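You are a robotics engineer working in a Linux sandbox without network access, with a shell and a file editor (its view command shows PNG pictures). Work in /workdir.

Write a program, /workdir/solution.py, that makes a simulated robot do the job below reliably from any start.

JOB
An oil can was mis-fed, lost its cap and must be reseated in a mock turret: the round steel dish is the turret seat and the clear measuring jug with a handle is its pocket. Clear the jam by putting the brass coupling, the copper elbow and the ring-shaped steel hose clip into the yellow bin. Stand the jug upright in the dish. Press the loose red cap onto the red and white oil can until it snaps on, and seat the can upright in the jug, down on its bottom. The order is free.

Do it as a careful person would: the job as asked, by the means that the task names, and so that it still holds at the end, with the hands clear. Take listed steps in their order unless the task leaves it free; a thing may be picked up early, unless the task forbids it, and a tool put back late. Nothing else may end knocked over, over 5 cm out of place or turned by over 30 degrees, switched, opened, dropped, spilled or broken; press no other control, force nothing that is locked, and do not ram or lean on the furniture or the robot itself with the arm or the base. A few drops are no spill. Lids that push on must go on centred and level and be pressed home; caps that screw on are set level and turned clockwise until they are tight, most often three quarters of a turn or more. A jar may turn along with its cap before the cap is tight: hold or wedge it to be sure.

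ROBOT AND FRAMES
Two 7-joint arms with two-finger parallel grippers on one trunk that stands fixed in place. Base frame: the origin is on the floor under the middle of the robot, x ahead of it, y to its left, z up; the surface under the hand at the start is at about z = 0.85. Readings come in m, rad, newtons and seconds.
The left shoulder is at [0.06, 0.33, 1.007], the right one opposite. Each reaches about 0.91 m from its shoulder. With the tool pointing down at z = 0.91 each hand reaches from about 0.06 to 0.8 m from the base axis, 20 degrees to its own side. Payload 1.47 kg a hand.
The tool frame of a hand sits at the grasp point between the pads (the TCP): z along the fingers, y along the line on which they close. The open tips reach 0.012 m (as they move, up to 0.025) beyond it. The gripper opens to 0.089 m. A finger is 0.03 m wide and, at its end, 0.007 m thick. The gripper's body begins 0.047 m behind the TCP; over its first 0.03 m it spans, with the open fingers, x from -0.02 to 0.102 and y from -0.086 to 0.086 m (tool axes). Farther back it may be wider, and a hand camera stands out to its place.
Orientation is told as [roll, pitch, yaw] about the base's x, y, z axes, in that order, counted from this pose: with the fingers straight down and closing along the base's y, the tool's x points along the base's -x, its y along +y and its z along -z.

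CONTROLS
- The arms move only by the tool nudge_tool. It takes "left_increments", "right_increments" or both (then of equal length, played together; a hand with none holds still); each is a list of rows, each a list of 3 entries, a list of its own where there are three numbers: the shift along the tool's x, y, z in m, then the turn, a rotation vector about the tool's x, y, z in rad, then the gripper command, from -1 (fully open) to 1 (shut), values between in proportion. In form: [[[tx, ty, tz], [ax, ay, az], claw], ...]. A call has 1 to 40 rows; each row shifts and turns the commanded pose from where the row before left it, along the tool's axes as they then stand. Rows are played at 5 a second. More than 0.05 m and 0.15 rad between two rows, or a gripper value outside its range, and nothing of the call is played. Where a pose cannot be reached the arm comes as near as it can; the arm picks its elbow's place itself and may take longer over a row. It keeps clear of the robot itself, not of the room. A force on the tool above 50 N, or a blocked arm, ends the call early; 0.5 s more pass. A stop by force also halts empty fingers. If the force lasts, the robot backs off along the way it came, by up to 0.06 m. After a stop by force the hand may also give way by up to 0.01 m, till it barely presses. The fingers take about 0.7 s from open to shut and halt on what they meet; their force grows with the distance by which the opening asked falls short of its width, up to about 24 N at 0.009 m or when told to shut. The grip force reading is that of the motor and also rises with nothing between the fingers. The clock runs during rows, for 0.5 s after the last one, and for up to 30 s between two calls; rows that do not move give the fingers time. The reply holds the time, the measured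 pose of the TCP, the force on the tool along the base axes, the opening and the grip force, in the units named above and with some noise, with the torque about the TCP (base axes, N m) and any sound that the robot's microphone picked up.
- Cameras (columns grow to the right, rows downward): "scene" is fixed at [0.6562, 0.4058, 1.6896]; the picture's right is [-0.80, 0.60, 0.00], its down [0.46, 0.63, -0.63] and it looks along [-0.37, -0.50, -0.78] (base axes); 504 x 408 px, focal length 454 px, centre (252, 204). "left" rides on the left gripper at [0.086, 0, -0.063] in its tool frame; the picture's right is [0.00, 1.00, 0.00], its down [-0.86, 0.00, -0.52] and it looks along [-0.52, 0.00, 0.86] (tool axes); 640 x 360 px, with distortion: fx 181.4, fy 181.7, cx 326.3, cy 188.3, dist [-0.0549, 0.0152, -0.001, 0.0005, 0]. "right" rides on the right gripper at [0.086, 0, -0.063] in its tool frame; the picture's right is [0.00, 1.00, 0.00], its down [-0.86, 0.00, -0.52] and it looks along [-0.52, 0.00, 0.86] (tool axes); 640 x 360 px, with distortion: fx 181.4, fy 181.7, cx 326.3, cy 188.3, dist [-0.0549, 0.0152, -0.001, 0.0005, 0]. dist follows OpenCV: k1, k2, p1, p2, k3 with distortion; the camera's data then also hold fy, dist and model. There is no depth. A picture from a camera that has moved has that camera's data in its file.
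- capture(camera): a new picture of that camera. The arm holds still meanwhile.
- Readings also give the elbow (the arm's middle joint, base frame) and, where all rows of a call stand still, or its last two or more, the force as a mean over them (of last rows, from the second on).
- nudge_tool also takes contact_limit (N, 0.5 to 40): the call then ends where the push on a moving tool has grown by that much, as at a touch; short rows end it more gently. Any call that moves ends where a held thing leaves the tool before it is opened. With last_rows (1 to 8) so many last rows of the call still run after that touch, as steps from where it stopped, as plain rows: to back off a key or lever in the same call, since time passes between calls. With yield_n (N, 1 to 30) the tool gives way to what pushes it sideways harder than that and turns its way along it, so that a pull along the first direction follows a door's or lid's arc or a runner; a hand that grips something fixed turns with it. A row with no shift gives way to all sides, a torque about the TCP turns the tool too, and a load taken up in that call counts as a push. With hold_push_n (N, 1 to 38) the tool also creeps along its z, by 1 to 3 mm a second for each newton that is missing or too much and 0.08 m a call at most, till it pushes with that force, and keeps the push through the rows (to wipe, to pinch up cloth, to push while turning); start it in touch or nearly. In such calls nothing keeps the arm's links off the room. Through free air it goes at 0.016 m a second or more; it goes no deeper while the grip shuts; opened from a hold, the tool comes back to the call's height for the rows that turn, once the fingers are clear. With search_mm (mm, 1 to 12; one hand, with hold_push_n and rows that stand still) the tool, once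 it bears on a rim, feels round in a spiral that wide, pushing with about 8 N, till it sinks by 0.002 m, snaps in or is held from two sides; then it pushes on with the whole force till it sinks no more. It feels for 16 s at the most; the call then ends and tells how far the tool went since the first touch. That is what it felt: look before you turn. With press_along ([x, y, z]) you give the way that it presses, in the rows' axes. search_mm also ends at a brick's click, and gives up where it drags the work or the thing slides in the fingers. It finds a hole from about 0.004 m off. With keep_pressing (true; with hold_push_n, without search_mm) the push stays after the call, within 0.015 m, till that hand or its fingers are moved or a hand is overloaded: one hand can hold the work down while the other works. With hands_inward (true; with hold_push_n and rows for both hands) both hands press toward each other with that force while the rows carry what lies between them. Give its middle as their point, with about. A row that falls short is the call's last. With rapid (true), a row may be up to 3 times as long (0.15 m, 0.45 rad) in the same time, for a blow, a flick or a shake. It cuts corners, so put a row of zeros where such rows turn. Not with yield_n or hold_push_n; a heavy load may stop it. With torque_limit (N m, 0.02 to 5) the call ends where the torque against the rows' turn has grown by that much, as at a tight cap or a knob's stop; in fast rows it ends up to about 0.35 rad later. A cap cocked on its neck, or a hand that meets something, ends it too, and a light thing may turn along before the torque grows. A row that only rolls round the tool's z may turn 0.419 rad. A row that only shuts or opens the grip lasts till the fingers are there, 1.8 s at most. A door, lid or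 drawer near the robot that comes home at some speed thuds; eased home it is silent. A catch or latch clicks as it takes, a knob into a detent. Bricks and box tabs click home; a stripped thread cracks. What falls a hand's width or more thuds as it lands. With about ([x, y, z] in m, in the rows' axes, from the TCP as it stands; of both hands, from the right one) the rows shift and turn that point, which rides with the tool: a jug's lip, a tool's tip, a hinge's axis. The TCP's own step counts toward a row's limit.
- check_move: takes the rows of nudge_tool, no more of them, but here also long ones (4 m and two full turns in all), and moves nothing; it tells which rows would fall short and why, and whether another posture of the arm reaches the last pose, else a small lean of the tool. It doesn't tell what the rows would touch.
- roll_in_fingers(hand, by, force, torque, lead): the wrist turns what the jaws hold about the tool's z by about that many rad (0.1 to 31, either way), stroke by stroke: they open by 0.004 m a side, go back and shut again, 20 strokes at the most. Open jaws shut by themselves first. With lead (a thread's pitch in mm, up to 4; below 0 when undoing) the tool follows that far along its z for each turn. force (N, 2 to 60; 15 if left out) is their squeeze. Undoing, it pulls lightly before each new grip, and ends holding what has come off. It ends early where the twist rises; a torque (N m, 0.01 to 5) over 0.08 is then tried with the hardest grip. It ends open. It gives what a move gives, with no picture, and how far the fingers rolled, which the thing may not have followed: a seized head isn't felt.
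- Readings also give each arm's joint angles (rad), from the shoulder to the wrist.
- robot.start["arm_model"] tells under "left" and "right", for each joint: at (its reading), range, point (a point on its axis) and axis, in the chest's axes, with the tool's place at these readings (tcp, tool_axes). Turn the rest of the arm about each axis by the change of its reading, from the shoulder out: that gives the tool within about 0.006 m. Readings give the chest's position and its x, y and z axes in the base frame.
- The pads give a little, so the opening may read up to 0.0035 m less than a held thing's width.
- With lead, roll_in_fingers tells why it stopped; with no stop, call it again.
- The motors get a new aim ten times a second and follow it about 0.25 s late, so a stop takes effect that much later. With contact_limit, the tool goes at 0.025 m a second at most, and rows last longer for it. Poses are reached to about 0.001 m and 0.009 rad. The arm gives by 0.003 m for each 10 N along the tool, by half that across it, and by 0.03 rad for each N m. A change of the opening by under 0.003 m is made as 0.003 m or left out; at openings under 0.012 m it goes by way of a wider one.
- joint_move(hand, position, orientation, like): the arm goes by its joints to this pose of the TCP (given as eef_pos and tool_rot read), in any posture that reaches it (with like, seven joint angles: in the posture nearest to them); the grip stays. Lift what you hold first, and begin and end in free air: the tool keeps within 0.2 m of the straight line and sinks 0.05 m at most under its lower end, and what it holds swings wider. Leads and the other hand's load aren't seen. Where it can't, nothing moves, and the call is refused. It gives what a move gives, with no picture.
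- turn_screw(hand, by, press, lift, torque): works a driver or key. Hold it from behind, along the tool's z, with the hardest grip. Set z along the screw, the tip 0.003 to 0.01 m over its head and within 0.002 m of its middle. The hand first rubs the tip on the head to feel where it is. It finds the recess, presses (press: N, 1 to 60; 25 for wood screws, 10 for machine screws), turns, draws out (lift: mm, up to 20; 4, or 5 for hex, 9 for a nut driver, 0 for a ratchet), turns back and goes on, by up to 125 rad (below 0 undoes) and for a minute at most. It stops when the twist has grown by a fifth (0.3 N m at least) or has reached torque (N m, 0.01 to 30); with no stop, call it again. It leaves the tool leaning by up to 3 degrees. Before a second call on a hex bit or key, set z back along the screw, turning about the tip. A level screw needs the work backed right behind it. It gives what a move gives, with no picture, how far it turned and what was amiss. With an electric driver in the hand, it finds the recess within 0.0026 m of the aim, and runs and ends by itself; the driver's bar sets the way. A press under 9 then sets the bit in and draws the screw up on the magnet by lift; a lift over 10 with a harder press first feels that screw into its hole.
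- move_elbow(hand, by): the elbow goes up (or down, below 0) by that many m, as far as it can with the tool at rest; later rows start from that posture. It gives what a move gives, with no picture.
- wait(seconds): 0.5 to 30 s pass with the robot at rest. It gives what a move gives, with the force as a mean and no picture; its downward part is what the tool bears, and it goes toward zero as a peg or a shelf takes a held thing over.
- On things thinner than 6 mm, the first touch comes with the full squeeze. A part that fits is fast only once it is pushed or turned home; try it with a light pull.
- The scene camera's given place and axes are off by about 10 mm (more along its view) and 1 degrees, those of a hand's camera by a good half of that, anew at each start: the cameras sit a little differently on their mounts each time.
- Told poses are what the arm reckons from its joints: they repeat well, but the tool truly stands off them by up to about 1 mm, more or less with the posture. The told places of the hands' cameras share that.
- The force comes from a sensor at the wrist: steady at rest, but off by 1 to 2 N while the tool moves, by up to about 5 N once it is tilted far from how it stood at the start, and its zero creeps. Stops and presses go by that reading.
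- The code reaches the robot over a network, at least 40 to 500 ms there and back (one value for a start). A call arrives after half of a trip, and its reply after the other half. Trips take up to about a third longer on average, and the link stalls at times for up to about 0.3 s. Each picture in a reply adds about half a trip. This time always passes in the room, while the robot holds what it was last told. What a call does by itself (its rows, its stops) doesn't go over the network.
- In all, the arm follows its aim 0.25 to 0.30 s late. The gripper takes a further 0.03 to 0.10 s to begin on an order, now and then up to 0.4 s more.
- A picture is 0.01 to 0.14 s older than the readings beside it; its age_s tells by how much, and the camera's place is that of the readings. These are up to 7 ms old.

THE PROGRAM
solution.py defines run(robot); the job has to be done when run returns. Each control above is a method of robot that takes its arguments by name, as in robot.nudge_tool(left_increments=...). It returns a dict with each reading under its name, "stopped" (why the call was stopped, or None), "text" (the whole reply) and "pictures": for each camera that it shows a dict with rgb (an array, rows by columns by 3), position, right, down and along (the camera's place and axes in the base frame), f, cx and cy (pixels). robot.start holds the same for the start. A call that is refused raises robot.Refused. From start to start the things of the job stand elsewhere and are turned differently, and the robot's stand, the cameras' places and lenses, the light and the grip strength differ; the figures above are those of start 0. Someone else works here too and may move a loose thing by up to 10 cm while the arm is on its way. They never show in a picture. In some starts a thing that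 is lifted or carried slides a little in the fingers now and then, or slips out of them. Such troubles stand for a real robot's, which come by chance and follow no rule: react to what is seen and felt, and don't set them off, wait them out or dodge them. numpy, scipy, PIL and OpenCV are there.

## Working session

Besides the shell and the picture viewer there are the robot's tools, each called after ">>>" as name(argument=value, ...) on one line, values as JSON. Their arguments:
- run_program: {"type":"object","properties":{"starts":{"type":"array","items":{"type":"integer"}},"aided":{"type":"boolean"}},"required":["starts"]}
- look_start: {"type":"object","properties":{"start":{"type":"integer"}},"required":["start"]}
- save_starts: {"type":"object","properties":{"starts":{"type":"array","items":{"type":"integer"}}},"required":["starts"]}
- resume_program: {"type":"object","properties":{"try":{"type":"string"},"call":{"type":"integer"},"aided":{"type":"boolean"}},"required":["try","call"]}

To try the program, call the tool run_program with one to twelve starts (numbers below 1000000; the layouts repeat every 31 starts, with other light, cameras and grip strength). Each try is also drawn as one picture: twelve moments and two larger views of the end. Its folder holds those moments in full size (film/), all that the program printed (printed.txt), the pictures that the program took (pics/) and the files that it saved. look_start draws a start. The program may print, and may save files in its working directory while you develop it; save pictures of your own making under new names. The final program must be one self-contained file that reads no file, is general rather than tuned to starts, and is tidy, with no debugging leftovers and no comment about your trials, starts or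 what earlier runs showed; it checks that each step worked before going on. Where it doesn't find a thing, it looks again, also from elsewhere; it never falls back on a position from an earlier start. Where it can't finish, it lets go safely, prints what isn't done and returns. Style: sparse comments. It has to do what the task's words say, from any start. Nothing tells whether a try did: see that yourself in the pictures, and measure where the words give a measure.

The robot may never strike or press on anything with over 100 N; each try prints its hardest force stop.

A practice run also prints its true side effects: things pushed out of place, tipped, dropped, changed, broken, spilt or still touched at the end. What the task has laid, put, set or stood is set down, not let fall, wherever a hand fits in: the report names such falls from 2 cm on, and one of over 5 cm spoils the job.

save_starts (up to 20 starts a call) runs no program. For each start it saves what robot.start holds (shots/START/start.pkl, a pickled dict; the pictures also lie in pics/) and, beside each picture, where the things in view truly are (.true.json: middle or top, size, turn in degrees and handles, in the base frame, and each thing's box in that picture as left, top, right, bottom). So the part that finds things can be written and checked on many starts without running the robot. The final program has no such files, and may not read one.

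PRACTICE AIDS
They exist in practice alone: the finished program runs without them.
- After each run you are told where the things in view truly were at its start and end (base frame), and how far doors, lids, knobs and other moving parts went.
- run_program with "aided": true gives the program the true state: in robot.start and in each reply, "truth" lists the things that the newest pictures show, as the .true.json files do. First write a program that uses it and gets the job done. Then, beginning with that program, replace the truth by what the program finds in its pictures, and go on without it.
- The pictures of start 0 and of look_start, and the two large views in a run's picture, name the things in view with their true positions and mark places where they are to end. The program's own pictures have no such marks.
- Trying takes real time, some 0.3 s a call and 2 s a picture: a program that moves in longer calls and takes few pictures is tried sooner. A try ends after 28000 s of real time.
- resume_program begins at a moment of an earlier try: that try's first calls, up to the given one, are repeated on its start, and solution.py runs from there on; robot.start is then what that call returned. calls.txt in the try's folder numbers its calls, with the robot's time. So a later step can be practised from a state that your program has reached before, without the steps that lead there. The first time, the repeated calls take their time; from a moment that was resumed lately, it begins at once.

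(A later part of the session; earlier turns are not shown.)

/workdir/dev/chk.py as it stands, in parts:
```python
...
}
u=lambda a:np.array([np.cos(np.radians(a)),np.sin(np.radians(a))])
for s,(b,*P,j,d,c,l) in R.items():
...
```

>>> run_program(starts=[1050,1051,1052,1053,1054,1055,1056,1057,1058,1059,1060,1061])

```text
start 1050: the program ran to its end; ended at 326 s after 148 calls; force stops 0; side effects: none; picture: runs/035_start1050/film.png
truly, at the start (base frame, m): fluxed brass coupling middle [0.409, -0.268, 0.878], turned 81.0 degrees; parts bin middle [0.37, -0.49, 0.912], turned 90.0 degrees; copper elbow middle [0.351, -0.259, 0.876], turned 81.0 degrees; hose clip middle [0.544, -0.407, 0.856], turned -98.0 degrees; measuring jug middle [0.383, 0.164, 0.922], turned -173.0 degrees; steel parts dish middle [0.379, -0.263, 0.871], turned 81.0 degrees; penetrating oil can middle [0.529, 0.014, 0.931], turned 170.0 degrees; lid middle [0.36, -0.1, 0.873], turned 0.0 degrees; washing-up liquid middle [0.67, -0.06, 0.962], turned -90.0 degrees; copper pipe offcut middle [0.352, -0.465, 0.862], turned 3.0 degrees; kitchen scale tare button middle [0.384, 0.325, 0.869], slid to -0.0 (shut 0.0, open 0.002)
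truly, at the end (base frame, m): fluxed brass coupling middle [0.422, -0.465, 0.878], turned -90.0 degrees; parts bin middle [0.37, -0.49, 0.912], turned 90.0 degrees; copper elbow middle [0.399, -0.526, 0.866], turned 13.0 degrees; hose clip middle [0.415, -0.468, 0.86], turned -175.0 degrees; measuring jug middle [0.364, -0.266, 0.936], turned -172.0 degrees; steel parts dish middle [0.379, -0.263, 0.871], turned 81.0 degrees; penetrating oil can middle [0.379, -0.262, 0.949], turned 170.0 degrees; lid middle [0.379, -0.262, 1.021], turned 0.0 degrees; copper pipe offcut middle [0.34, -0.497, 0.862], turned 0.0 degrees; copper pipe offcut middle [0.351, -0.517, 0.862], turned -1.0 degrees; kitchen scale tare button middle [0.384, 0.325, 0.869], slid to -0.0 (shut 0.0, open 0.002); kitchen scale middle [0.47, 0.38, 0.859], turned -90.0 degrees
truly, parts that move: kitchen scale tare button slides from 0 (shut) to 2 (open) mm: -0 at the start, -0 to -0 on the way, -0 at the end
clear clip: the clip has moved
Done.

start 1051: the program ran to its end; ended at 306 s after 141 calls; force stops 0; side effects: none; picture: runs/035_start1051/film.png
truly, at the start (base frame, m): fluxed brass coupling middle [0.34, -0.273, 0.878], turned 0.0 degrees; parts bin middle [0.297, -0.491, 0.912], turned 167.0 degrees; copper elbow middle [0.34, -0.215, 0.876], turned 0.0 degrees; hose clip middle [0.527, -0.358, 0.856], turned 87.0 degrees; measuring jug middle [0.357, 0.101, 0.922], turned 150.0 degrees; steel parts dish middle [0.34, -0.243, 0.871], turned 0.0 degrees; penetrating oil can middle [0.449, -0.107, 0.931], turned -59.0 degrees; lid middle [0.31, -0.1, 0.873], turned 0.0 degrees; washing-up liquid middle [0.62, -0.06, 0.962], turned -90.0 degrees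; copper pipe offcut middle [0.269, -0.503, 0.862], turned 80.0 degrees; copper pipe offcut middle [0.319, -0.515, 0.862], turned 74.0 degrees; copper pipe offcut middle [0.297, -0.522, 0.862], turned 77.0 degrees
truly, at the end (base frame, m): fluxed brass coupling middle [0.27, -0.442, 0.868], turned -179.0 degrees; parts bin middle [0.297, -0.491, 0.912], turned 167.0 degrees; copper elbow middle [0.331, -0.449, 0.87], turned 98.0 degrees; hose clip middle [0.348, -0.458, 0.86], turned 74.0 degrees; measuring jug middle [0.332, -0.236, 0.936], turned 154.0 degrees; steel parts dish middle [0.34, -0.243, 0.871], turned 0.0 degrees; penetrating oil can middle [0.347, -0.24, 0.949], turned -59.0 degrees; lid middle [0.347, -0.24, 1.021], turned 1.0 degrees; copper pipe offcut middle [0.269, -0.503, 0.862], turned 80.0 degrees; copper pipe offcut middle [0.319, -0.516, 0.862], turned 74.0 degrees; copper pipe offcut middle [0.297, -0.522, 0.862], turned 77.0 degrees; kitchen scale tare button middle [0.334, 0.325, 0.869], slid to -0.0 (shut 0.0, open 0.002); kitchen scale middle [0.42, 0.38, 0.859], turned -90.0 degrees; washing-up liquid middle [0.62, -0.06, 0.962], turned -90.0 degrees
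truly, parts that move: kitchen scale tare button slides from 0 (shut) to 2 (open) mm: -0 at the start, -0 to -0 on the way, -0 at the end
Done.

start 1052: the program ran to its end; ended at 302 s after 143 calls; force stops 0; side effects: none; picture: runs/035_start1052/film.png
truly, at the start (base frame, m): fluxed brass coupling middle [0.446, -0.211, 0.878], turned -3.0 degrees; parts bin middle [0.396, -0.454, 0.912], turned 95.0 degrees; copper elbow middle [0.45, -0.153, 0.876], turned -3.0 degrees; hose clip middle [0.618, -0.302, 0.856], turned 99.0 degrees; measuring jug middle [0.426, 0.19, 0.922], turned -46.0 degrees; steel parts dish middle [0.448, -0.181, 0.871], turned -3.0 degrees; penetrating oil can middle [0.576, -0.04, 0.931], turned -53.0 degrees; lid middle [0.36, -0.05, 0.873], turned 0.0 degrees
truly, at the end (base frame, m): fluxed brass coupling middle [0.443, -0.426, 0.873], turned 90.0 degrees; parts bin middle [0.396, -0.454, 0.912], turned 95.0 degrees; copper elbow middle [0.445, -0.482, 0.866], turned 19.0 degrees; hose clip middle [0.444, -0.409, 0.86], turned 172.0 degrees; measuring jug middle [0.454, -0.194, 0.936], turned -44.0 degrees; steel parts dish middle [0.448, -0.181, 0.871], turned -3.0 degrees; penetrating oil can middle [0.448, -0.183, 0.949], turned -53.0 degrees; lid middle [0.448, -0.183, 1.021], turned 74.0 degrees; copper pipe offcut middle [0.374, -0.483, 0.862], turned 0.0 degrees; kitchen scale tare button middle [0.384, 0.375, 0.869], slid to -0.0 (shut 0.0, open 0.002); washing-up liquid middle [0.67, -0.01, 0.962], turned -90.0 degrees; kitchen scale middle [0.47, 0.43, 0.859], turned -90.0 degrees
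truly, parts that move: kitchen scale tare button slides from 0 (shut) to 2 (open) mm: -0 at the start, -0 to -0 on the way, -0 at the end
clear clip: the clip has moved
Done.

start 1053: the program ran to its end; ended at 369 s after 141 calls; force stops 0; side effects: none; picture: runs/035_start1053/film.png
truly, at the start (base frame, m): fluxed brass coupling middle [0.364, -0.23, 0.878], turned -168.0 degrees; parts bin middle [0.372, -0.44, 0.912], turned 90.0 degrees; copper elbow middle [0.376, -0.286, 0.876], turned -168.0 degrees; hose clip middle [0.518, -0.16, 0.856], turned 96.0 degrees; measuring jug middle [0.393, 0.109, 0.922], turned 146.0 degrees; steel parts dish middle [0.37, -0.259, 0.871], turned -168.0 degrees; penetrating oil can middle [0.577, -0.04, 0.931], turned -26.0 degrees; lid middle [0.36, -0.05, 0.873], turned 0.0 degrees; washing-up liquid middle [0.67, -0.01, 0.962], turned -90.0 degrees; funnel middle [0.69, 0.19, 0.912], turned 30.0 degrees; kitchen scale tare button middle [0.384, 0.375, 0.869], slid to -0.0 (shut 0.0, open 0.002); copper pipe offcut middle [0.354, -0.415, 0.862], turned 3.0 degrees
truly, at the end (base frame, m): fluxed brass coupling middle [0.423, -0.421, 0.874], turned -91.0 degrees; parts bin middle [0.372, -0.44, 0.912], turned 90.0 degrees; copper elbow middle [0.411, -0.479, 0.866], turned 5.0 degrees; hose clip middle [0.41, -0.399, 0.86], turned 174.0 degrees; measuring jug middle [0.358, -0.251, 0.936], turned 146.0 degrees; steel parts dish middle [0.37, -0.259, 0.871], turned -168.0 degrees; penetrating oil can middle [0.371, -0.258, 0.949], turned -56.0 degrees; lid middle [0.371, -0.258, 1.021], turned 166.0 degrees; copper pipe offcut middle [0.342, -0.447, 0.862], turned 0.0 degrees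; copper pipe offcut middle [0.353, -0.467, 0.862], turned -2.0 degrees; kitchen scale tare button middle [0.384, 0.375, 0.869], slid to -0.0 (shut 0.0, open 0.002); kitchen scale middle [0.47, 0.43, 0.859], turned -90.0 degrees; lab beaker middle [0.7, -0.15, 0.897], turned 0.0 degrees; parts bin middle [0.562, -0.61, 0.912], turned -90.0 degrees
truly, parts that move: kitchen scale tare button slides from 0 (shut) to 2 (open) mm: -0 at the start, -0 to -0 on the way, -0 at the end
Done.

start 1054: the program ran to its end; ended at 298 s after 136 calls; force stops 0; side effects: none; picture: runs/035_start1054/film.png
truly, at the start (base frame, m): fluxed brass coupling middle [0.335, -0.354, 0.878], turned -1.0 degrees; parts bin middle [0.42, -0.51, 0.912], turned 90.0 degrees; copper elbow middle [0.335, -0.296, 0.876], turned -1.0 degrees; hose clip middle [0.514, -0.246, 0.856], turned -6.0 degrees; measuring jug middle [0.463, 0.091, 0.922], turned -24.0 degrees; steel parts dish middle [0.335, -0.324, 0.871], turned -1.0 degrees; penetrating oil can middle [0.566, -0.147, 0.931], turned 155.0 degrees; lid middle [0.36, -0.05, 0.873], turned 0.0 degrees; washing-up liquid middle [0.67, -0.01, 0.962], turned -90.0 degrees
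truly, at the end (base frame, m): fluxed brass coupling middle [0.449, -0.464, 0.873], turned -4.0 degrees; parts bin middle [0.42, -0.51, 0.912], turned 90.0 degrees; copper elbow middle [0.456, -0.545, 0.866], turned 5.0 degrees; hose clip middle [0.468, -0.479, 0.861], turned -32.0 degrees; measuring jug middle [0.35, -0.334, 0.936], turned -26.0 degrees; steel parts dish middle [0.335, -0.324, 0.871], turned 0.0 degrees; penetrating oil can middle [0.338, -0.331, 0.949], turned 156.0 degrees; lid middle [0.338, -0.331, 1.021], turned 1.0 degrees; copper pipe offcut middle [0.402, -0.485, 0.862], turned 3.0 degrees; copper pipe offcut middle [0.39, -0.517, 0.862], turned 0.0 degrees; copper pipe offcut middle [0.401, -0.537, 0.862], turned -2.0 degrees; kitchen scale tare button middle [0.384, 0.375, 0.869], slid to -0.0 (shut 0.0, open 0.002)
truly, parts that move: kitchen scale tare button slides from 0 (shut) to 2 (open) mm: -0 at the start, -0 to -0 on the way, -0 at the end
Done.

start 1055: the program ran to its end; ended at 319 s after 138 calls; force stops 0; side effects: none; picture: runs/035_start1055/film.png
truly, at the start (base frame, m): fluxed brass coupling middle [0.327, -0.151, 0.878], turned 0.0 degrees; parts bin middle [0.302, -0.349, 0.912], turned -175.0 degrees; copper elbow middle [0.327, -0.093, 0.876], turned 0.0 degrees; hose clip middle [0.551, -0.244, 0.856], turned -145.0 degrees; measuring jug middle [0.32, 0.159, 0.922], turned 10.0 degrees; steel parts dish middle [0.327, -0.121, 0.871], turned 0.0 degrees; penetrating oil can middle [0.483, 0.129, 0.931], turned -79.0 degrees; lid middle [0.31, 0.0, 0.873], turned 0.0 degrees; washing-up liquid middle [0.62, 0.04, 0.962], turned -90.0 degrees; copper pipe offcut middle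 [0.33, -0.365, 0.862], turned 92.0 degrees; copper pipe offcut middle [0.279, -0.369, 0.862], turned 98.0 degrees; copper pipe offcut middle [0.312, -0.378, 0.862], turned 95.0 degrees; funnel middle [0.64, 0.24, 0.912], turned 30.0 degrees
truly, at the end (base frame, m): fluxed brass coupling middle [0.281, -0.305, 0.868], turned 154.0 degrees; parts bin middle [0.302, -0.349, 0.912], turned -175.0 degrees; copper elbow middle [0.338, -0.302, 0.876], turned 128.0 degrees; hose clip middle [0.335, -0.3, 0.86], turned -88.0 degrees; measuring jug middle [0.34, -0.12, 0.936], turned 10.0 degrees; steel parts dish middle [0.327, -0.121, 0.871], turned 0.0 degrees; penetrating oil can middle [0.324, -0.124, 0.949], turned -81.0 degrees; lid middle [0.324, -0.124, 1.021], turned 15.0 degrees; kitchen scale tare button middle [0.334, 0.425, 0.869], slid to -0.0 (shut 0.0, open 0.002); kitchen scale middle [0.42, 0.48, 0.859], turned -90.0 degrees; copper pipe offcut middle [0.279, -0.369, 0.862], turned 98.0 degrees; copper pipe offcut middle [0.331, -0.368, 0.862], turned 91.0 degrees; copper pipe offcut middle [0.312, -0.378, 0.862], turned 95.0 degrees; washing-up liquid middle [0.62, 0.04, 0.962], turned -90.0 degrees
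truly, parts that move: kitchen scale tare button slides from 0 (shut) to 2 (open) mm: -0 at the start, -0 to -0 on the way, -0 at the end
Done.

start 1056: the program ran to its end; ended at 363 s after 145 calls; force stops 0; side effects: none; picture: runs/035_start1056/film.png
truly, at the start (base frame, m): fluxed brass coupling middle [0.364, -0.281, 0.878], turned 91.0 degrees; parts bin middle [0.352, -0.49, 0.912], turned 90.0 degrees; copper elbow middle [0.306, -0.283, 0.876], turned 91.0 degrees; hose clip middle [0.489, -0.331, 0.856], turned -87.0 degrees; measuring jug middle [0.332, 0.14, 0.922], turned 7.0 degrees; steel parts dish middle [0.334, -0.282, 0.871], turned 91.0 degrees; penetrating oil can middle [0.525, -0.246, 0.931], turned -88.0 degrees; lid middle [0.36, -0.1, 0.873], turned 0.0 degrees; copper pipe offcut middle [0.334, -0.465, 0.862], turned 3.0 degrees; copper pipe offcut middle [0.322, -0.497, 0.862], turned 0.0 degrees; copper pipe offcut middle [0.334, -0.517, 0.862], turned -3.0 degrees; washing-up liquid middle [0.67, -0.06, 0.962], turned -90.0 degrees
truly, at the end (base frame, m): fluxed brass coupling middle [0.406, -0.468, 0.874], turned -83.0 degrees; parts bin middle [0.352, -0.49, 0.912], turned 90.0 degrees; copper elbow middle [0.393, -0.522, 0.866], turned 2.0 degrees; hose clip middle [0.399, -0.458, 0.86], turned -35.0 degrees; measuring jug middle [0.346, -0.282, 0.936], turned 7.0 degrees; steel parts dish middle [0.334, -0.282, 0.871], turned 91.0 degrees; penetrating oil can middle [0.334, -0.285, 0.949], turned -87.0 degrees; lid middle [0.334, -0.285, 1.021], turned 1.0 degrees; copper pipe offcut middle [0.334, -0.465, 0.862], turned 3.0 degrees; copper pipe offcut middle [0.322, -0.497, 0.862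], turned 0.0 degrees; copper pipe offcut middle [0.333, -0.517, 0.862], turned -3.0 degrees; kitchen scale tare button middle [0.384, 0.325, 0.869], slid to -0.0 (shut 0.0, open 0.002); kitchen scale middle [0.47, 0.38, 0.859], turned -90.0 degrees
truly, parts that move: kitchen scale tare button slides from 0 (shut) to 2 (open) mm: -0 at the start, -0 to -0 on the way, -0 at the end
Done.

start 1057: the program ran to its end; ended at 336 s after 161 calls; force stops 0; side effects: none; picture: runs/035_start1057/film.png
truly, at the start (base frame, m): fluxed brass coupling middle [0.457, -0.201, 0.878], turned -167.0 degrees; parts bin middle [0.467, -0.44, 0.912], turned 90.0 degrees; copper elbow middle [0.47, -0.257, 0.876], turned -167.0 degrees; hose clip middle [0.636, -0.182, 0.856], turned 161.0 degrees; measuring jug middle [0.446, 0.118, 0.922], turned -105.0 degrees; steel parts dish middle [0.464, -0.23, 0.871], turned -167.0 degrees; penetrating oil can middle [0.512, -0.04, 0.931], turned 82.0 degrees; lid middle [0.36, -0.05, 0.873], turned 0.0 degrees
truly, at the end (base frame, m): fluxed brass coupling middle [0.508, -0.41, 0.879], turned -90.0 degrees; parts bin middle [0.467, -0.44, 0.912], turned 90.0 degrees; copper elbow middle [0.505, -0.475, 0.866], turned 9.0 degrees; hose clip middle [0.515, -0.405, 0.86], turned -32.0 degrees; measuring jug middle [0.458, -0.244, 0.936], turned -106.0 degrees; steel parts dish middle [0.464, -0.23, 0.871], turned -167.0 degrees; penetrating oil can middle [0.465, -0.228, 0.949], turned 81.0 degrees; lid middle [0.465, -0.228, 1.021], turned -1.0 degrees; copper pipe offcut middle [0.449, -0.415, 0.862], turned 3.0 degrees; copper pipe offcut middle [0.437, -0.447, 0.862], turned 0.0 degrees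; copper pipe offcut middle [0.449, -0.468, 0.862], turned -3.0 degrees; washing-up liquid middle [0.67, -0.01, 0.962], turned -90.0 degrees; kitchen scale tare button middle [0.384, 0.375, 0.869], slid to -0.0 (shut 0.0, open 0.002); kitchen scale middle [0.47, 0.43, 0.859], turned -90.0 degrees
truly, parts that move: kitchen scale tare button slides from 0 (shut) to 2 (open) mm: -0 at the start, -0 to -0 on the way, -0 at the end
clear coupling: the coupling has moved
clear coupling: the coupling has moved
Done.

start 1058: the program ran to its end; ended at 293 s after 143 calls; force stops 0; side effects: none; picture: runs/035_start1058/film.png
truly, at the start (base frame, m): fluxed brass coupling middle [0.381, -0.285, 0.878], turned -19.0 degrees; parts bin middle [0.419, -0.49, 0.912], turned 90.0 degrees; copper elbow middle [0.4, -0.23, 0.876], turned -19.0 degrees; hose clip middle [0.574, -0.257, 0.856], turned -168.0 degrees; measuring jug middle [0.456, 0.108, 0.922], turned -63.0 degrees; steel parts dish middle [0.391, -0.257, 0.871], turned -19.0 degrees; penetrating oil can middle [0.54, -0.178, 0.931], turned 99.0 degrees; lid middle [0.41, -0.1, 0.873], turned 0.0 degrees
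truly, at the end (base frame, m): fluxed brass coupling middle [0.468, -0.467, 0.878], turned 91.0 degrees; parts bin middle [0.419, -0.49, 0.912], turned 90.0 degrees; copper elbow middle [0.453, -0.523, 0.866], turned 15.0 degrees; hose clip middle [0.466, -0.458, 0.86], turned 173.0 degrees; measuring jug middle [0.395, -0.269, 0.936], turned -63.0 degrees; steel parts dish middle [0.391, -0.257, 0.871], turned -19.0 degrees; penetrating oil can middle [0.392, -0.254, 0.949], turned 98.0 degrees; lid middle [0.392, -0.254, 1.021], turned -1.0 degrees; copper pipe offcut middle [0.401, -0.465, 0.862], turned 3.0 degrees; copper pipe offcut middle [0.389, -0.497, 0.862], turned 0.0 degrees; copper pipe offcut middle [0.4, -0.518, 0.862], turned -3.0 degrees; kitchen scale tare button middle [0.434, 0.325, 0.869], slid to -0.0 (shut 0.0, open 0.002)
truly, parts that move: kitchen scale tare button slides from 0 (shut) to 2 (open) mm: -0 at the start, -0 to -0 on the way, -0 at the end
clear coupling: the coupling has moved
Done.

start 1059: the program ran to its end; ended at 354 s after 154 calls; force stops 0; side effects: none; picture: runs/035_start1059/film.png
truly, at the start (base frame, m): fluxed brass coupling middle [0.38, -0.3, 0.878], turned 166.0 degrees; parts bin middle [0.374, -0.572, 0.912], turned 15.0 degrees; copper elbow middle [0.366, -0.356, 0.876], turned 166.0 degrees; hose clip middle [0.58, -0.352, 0.856], turned 126.0 degrees; measuring jug middle [0.388, 0.141, 0.922], turned 132.0 degrees; steel parts dish middle [0.373, -0.329, 0.871], turned 166.0 degrees; penetrating oil can middle [0.49, -0.09, 0.931], turned 58.0 degrees; lid middle [0.36, -0.1, 0.873], turned 0.0 degrees; washing-up liquid middle [0.67, -0.06, 0.962], turned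 -90.0 degrees
truly, at the end (base frame, m): fluxed brass coupling middle [0.418, -0.602, 0.878], turned -165.0 degrees; parts bin middle [0.374, -0.572, 0.912], turned 15.0 degrees; copper elbow middle [0.356, -0.628, 0.866], turned -57.0 degrees; hose clip middle [0.426, -0.601, 0.86], turned 96.0 degrees; measuring jug middle [0.364, -0.319, 0.936], turned 131.0 degrees; steel parts dish middle [0.373, -0.329, 0.871], turned 166.0 degrees; penetrating oil can middle [0.375, -0.331, 0.949], turned 58.0 degrees; lid middle [0.375, -0.331, 1.021], turned 0.0 degrees; copper pipe offcut middle [0.359, -0.545, 0.862], turned -75.0 degrees; copper pipe offcut middle [0.392, -0.546, 0.862], turned -72.0 degrees; copper pipe offcut middle [0.342, -0.557, 0.862], turned -79.0 degrees; kitchen scale tare button middle [0.384, 0.325, 0.869], slid to -0.0 (shut 0.0, open 0.002); kitchen scale middle [0.47, 0.38, 0.859], turned -90.0 degrees
truly, parts that move: kitchen scale tare button slides from 0 (shut) to 2 (open) mm: -0 at the start, -0 to -0 on the way, -0 at the end
clear coupling: the coupling has moved
clear coupling: it slipped out of the fingers
Done.

start 1060: the program ran to its end; ended at 303 s after 138 calls; force stops 0; side effects: none; picture: runs/035_start1060/film.png
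truly, at the start (base frame, m): fluxed brass coupling middle [0.364, -0.291, 0.878], turned 140.0 degrees; parts bin middle [0.376, -0.555, 0.912], turned -175.0 degrees; copper elbow middle [0.327, -0.335, 0.876], turned 140.0 degrees; hose clip middle [0.525, -0.412, 0.856], turned -94.0 degrees; measuring jug middle [0.406, 0.16, 0.922], turned -115.0 degrees; steel parts dish middle [0.345, -0.314, 0.871], turned 140.0 degrees; penetrating oil can middle [0.545, -0.162, 0.931], turned -141.0 degrees; lid middle [0.36, -0.05, 0.873], turned 0.0 degrees; washing-up liquid middle [0.67, -0.01, 0.962], turned -90.0 degrees
truly, at the end (base frame, m): fluxed brass coupling middle [0.396, -0.5, 0.874], turned -178.0 degrees; parts bin middle [0.376, -0.555, 0.912], turned -175.0 degrees; copper elbow middle [0.342, -0.518, 0.866], turned -82.0 degrees; hose clip middle [0.407, -0.505, 0.86], turned -55.0 degrees; measuring jug middle [0.342, -0.329, 0.936], turned -115.0 degrees; steel parts dish middle [0.345, -0.314, 0.871], turned 140.0 degrees; penetrating oil can middle [0.351, -0.317, 0.949], turned -141.0 degrees; lid middle [0.351, -0.317, 1.021], turned 1.0 degrees; copper pipe offcut middle [0.353, -0.578, 0.862], turned 98.0 degrees; copper pipe offcut middle [0.405, -0.574, 0.862], turned 92.0 degrees; copper pipe offcut middle [0.386, -0.584, 0.862], turned 95.0 degrees; kitchen scale tare button middle [0.384, 0.375, 0.869], slid to -0.0 (shut 0.0, open 0.002); kitchen scale middle [0.47, 0.43, 0.859], turned -90.0 degrees
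truly, parts that move: kitchen scale tare button slides from 0 (shut) to 2 (open) mm: -0 at the start, -0 to -0 on the way, -0 at the end
Done.

start 1061: the program ran to its end; ended at 409 s after 211 calls; force stops 0; side effects: none; picture: runs/035_start1061/film.png
truly, at the start (base frame, m): fluxed brass coupling middle [0.417, -0.232, 0.878], turned 110.0 degrees; parts bin middle [0.47, -0.447, 0.912], turned 90.0 degrees; copper elbow middle [0.363, -0.252, 0.876], turned 110.0 degrees; hose clip middle [0.6, -0.282, 0.856], turned 49.0 degrees; measuring jug middle [0.405, 0.211, 0.922], turned 176.0 degrees; steel parts dish middle [0.389, -0.242, 0.871], turned 110.0 degrees; penetrating oil can middle [0.585, -0.079, 0.931], turned -68.0 degrees; lid middle [0.41, -0.1, 0.873], turned 0.0 degrees; washing-up liquid middle [0.72, -0.06, 0.962], turned -90.0 degrees; kitchen scale tare button middle [0.434, 0.325, 0.869], slid to -0.0 (shut 0.0, open 0.002)
truly, at the end (base frame, m): fluxed brass coupling middle [0.509, -0.482, 0.876], turned -100.0 degrees; parts bin middle [0.47, -0.447, 0.912], turned 90.0 degrees; copper elbow middle [0.511, -0.419, 0.866], turned 173.0 degrees; hose clip middle [0.506, -0.488, 0.86], turned -166.0 degrees; measuring jug middle [0.381, -0.235, 0.936], turned 140.0 degrees; steel parts dish middle [0.389, -0.242, 0.871], turned 110.0 degrees; penetrating oil can middle [0.394, -0.246, 0.949], turned -68.0 degrees; lid middle [0.394, -0.246, 1.021], turned 0.0 degrees; copper pipe offcut middle [0.44, -0.454, 0.862], turned 0.0 degrees; copper pipe offcut middle [0.452, -0.474, 0.862], turned -3.0 degrees; kitchen scale tare button middle [0.434, 0.325, 0.869], slid to -0.0 (shut 0.0, open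 0.002)
truly, parts that move: kitchen scale tare button slides from 0 (shut) to 2 (open) mm: -0 at the start, -0 to -0 on the way, -0 at the end
clear clip: it slipped out of the fingers
clear clip: it slipped out of the fingers
clear coupling: the coupling has moved
clear coupling: it slipped out of the fingers
clear coupling: it slipped out of the fingers
stand jug: it met something on the way down
Done.
```

```bash
cd /workdir/dev; python - <<'E'
s=open('chk.py').read()
a,b=s.index('R={'),s.index('u=lambda')
R='''R={
1050:((.37,-.49,90),(.422,-.465,.878),(.399,-.526,.866),(.415,-.468,.86),(.364,-.266,.936,-172),(.379,-.263),(.379,-.262,.949),(.379,-.262,1.021)),
1051:((.297,-.491,167),(.27,-.442,.868),(.331,-.449,.87),(.348,-.458,.86),(.332,-.236,.936,154),(.34,-.243),(.347,-.24,.949),(.347,-.24,1.021)),
1052:((.396,-.454,95),(.443,-.426,.873),(.445,-.482,.866),(.444,-.409,.86),(.454,-.194,.936,-44),(.448,-.181),(.448,-.183,.949),(.448,-.183,1.021)),
1053:((.372,-.44,90),(.423,-.421,.874),(.411,-.479,.866),(.41,-.399,.86),(.358,-.251,.936,146),(.37,-.259),(.371,-.258,.949),(.371,-.258,1.021)),
1054:((.42,-.51,90),(.449,-.464,.873),(.456,-.545,.866),(.468,-.479,.861),(.35,-.334,.936,-26),(.335,-.324),(.338,-.331,.949),(.338,-.331,1.021)),
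1055:((.302,-.349,-175),(.281,-.305,.868),(.338,-.302,.876),(.335,-.3,.86),(.34,-.12,.936,10),(.327,-.121),(.324,-.124,.949),(.324,-.124,1.021)),
1056:((.352,-.49,90),(.406,-.468,.874),(.393,-.522,.866),(.399,-.458,.86),(.346,-.282,.936,7),(.334,-.282),(.334,-.285,.949),(.334,-.285,1.021)),
1057:((.467,-.44,90),(.508,-.41,.879),(.505,-.475,.866),(.515,-.405,.86),(.458,-.244,.936,-106),(.464,-.23),(.465,-.228,.949),(.465,-.228,1.021)),
1058:((.419,-.49,90),(.468,-.467,.878),(.453,-.523,.866),(.466,-.458,.86),(.395,-.269,.936,-63),(.391,-.257),(.392,-.254,.949),(.392,-.254,1.021)),
1059:((.374,-.572,15),(.418,-.602,.878),(.356,-.628,.866),(.426,-.601,.86),(.364,-.319,.936,131),(.373,-.329),(.375,-.331,.949),(.375,-.331,1.021)),
1060:((.376,-.555,-175),(.396,-.5,.874),(.342,-.518,.866),(.407,-.505,.86),(.342,-.329,.936,-115),(.345,-.314),(.351,-.317,.949),(.351,-.317,1.021)),
1061:((.47,-.447,90),(.509,-.482,.876),(.511,-.419,.866),(.506,-.488,.86),(.381,-.235,.936,140),(.389,-.242),(.394,-.246,.949),(.394,-.246,1.021)),
}
'''
exec(s[:a]+R+s[b:])
E
cmp ../solution.py solution_v5.py && echo same; cmp ../solution.py ../runs/035_start1061/solution.py && echo tested; cat ../runs/035_start1061/printed.txt; ls /workdir
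```

```text
1050 mm inside bin wall [49, 37, 52] jug off dish 1.3 can off jug 2.2 jug up 14 can up 18 cap over can 72
1051 mm inside bin wall [36, 50, 31] jug off dish 4.9 can off jug 3.1 jug up 14 can up 18 cap over can 72
1052 mm inside bin wall [50, 41, 33] jug off dish 5.3 can off jug 4.4 jug up 14 can up 18 cap over can 72
1053 mm inside bin wall [54, 35, 33] jug off dish 0.1 can off jug 1.5 jug up 14 can up 18 cap over can 72
1054 mm inside bin wall [28, 38, 42] jug off dish 4.3 can off jug 3.4 jug up 14 can up 18 cap over can 72
1055 mm inside bin wall [56, 34, 36] jug off dish 1.8 can off jug 2.4 jug up 14 can up 18 cap over can 72
1056 mm inside bin wall [52, 41, 42] jug off dish 2.8 can off jug 2.5 jug up 14 can up 18 cap over can 72
1057 mm inside bin wall [43, 39, 39] jug off dish 2.1 can off jug 3.8 jug up 14 can up 18 cap over can 72
1058 mm inside bin wall [51, 40, 42] jug off dish 2.6 can off jug 4.2 jug up 14 can up 18 cap over can 72
1059 mm inside bin wall [39, 42, 31] jug off dish 0.9 can off jug 2.0 jug up 14 can up 18 cap over can 72
1060 mm inside bin wall [49, 43, 38] jug off dish 3.7 can off jug 3.1 jug up 14 can up 18 cap over can 72
1061 mm inside bin wall [39, 45, 33] jug off dish 3.7 can off jug 2.7 jug up 14 can up 18 cap over can 72
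same
tested
clear clip: it slipped out of the fingers
clear clip: it slipped out of the fingers
clear coupling: the coupling has moved
clear coupling: it slipped out of the fingers
clear coupling: it slipped out of the fingers
stand jug: it met something on the way down
Done.
dev
pics
runs
shots
solution.py
start0
```

View /workdir/runs/035_start1061/film.png

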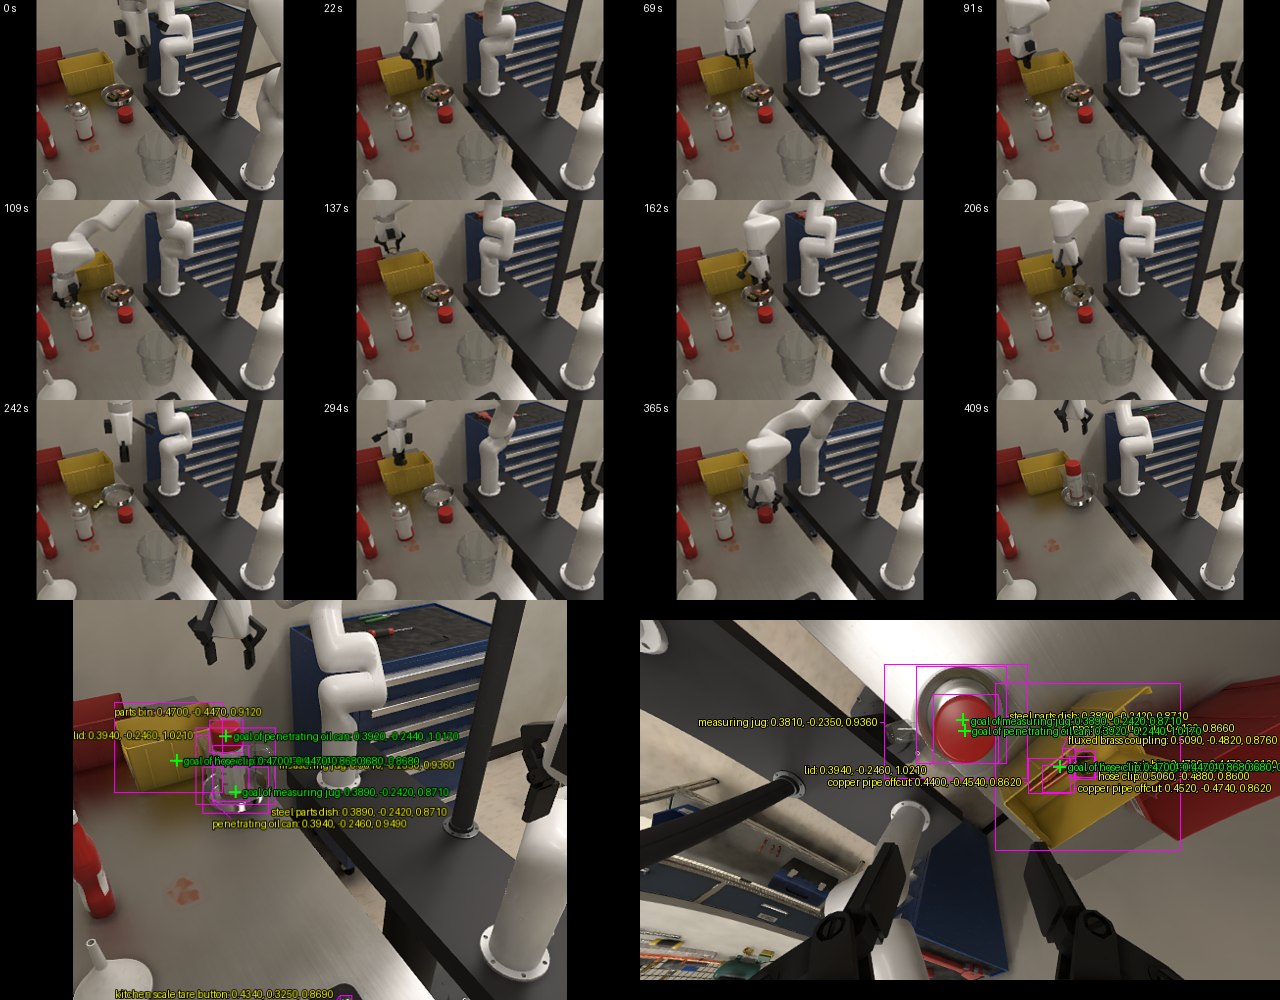

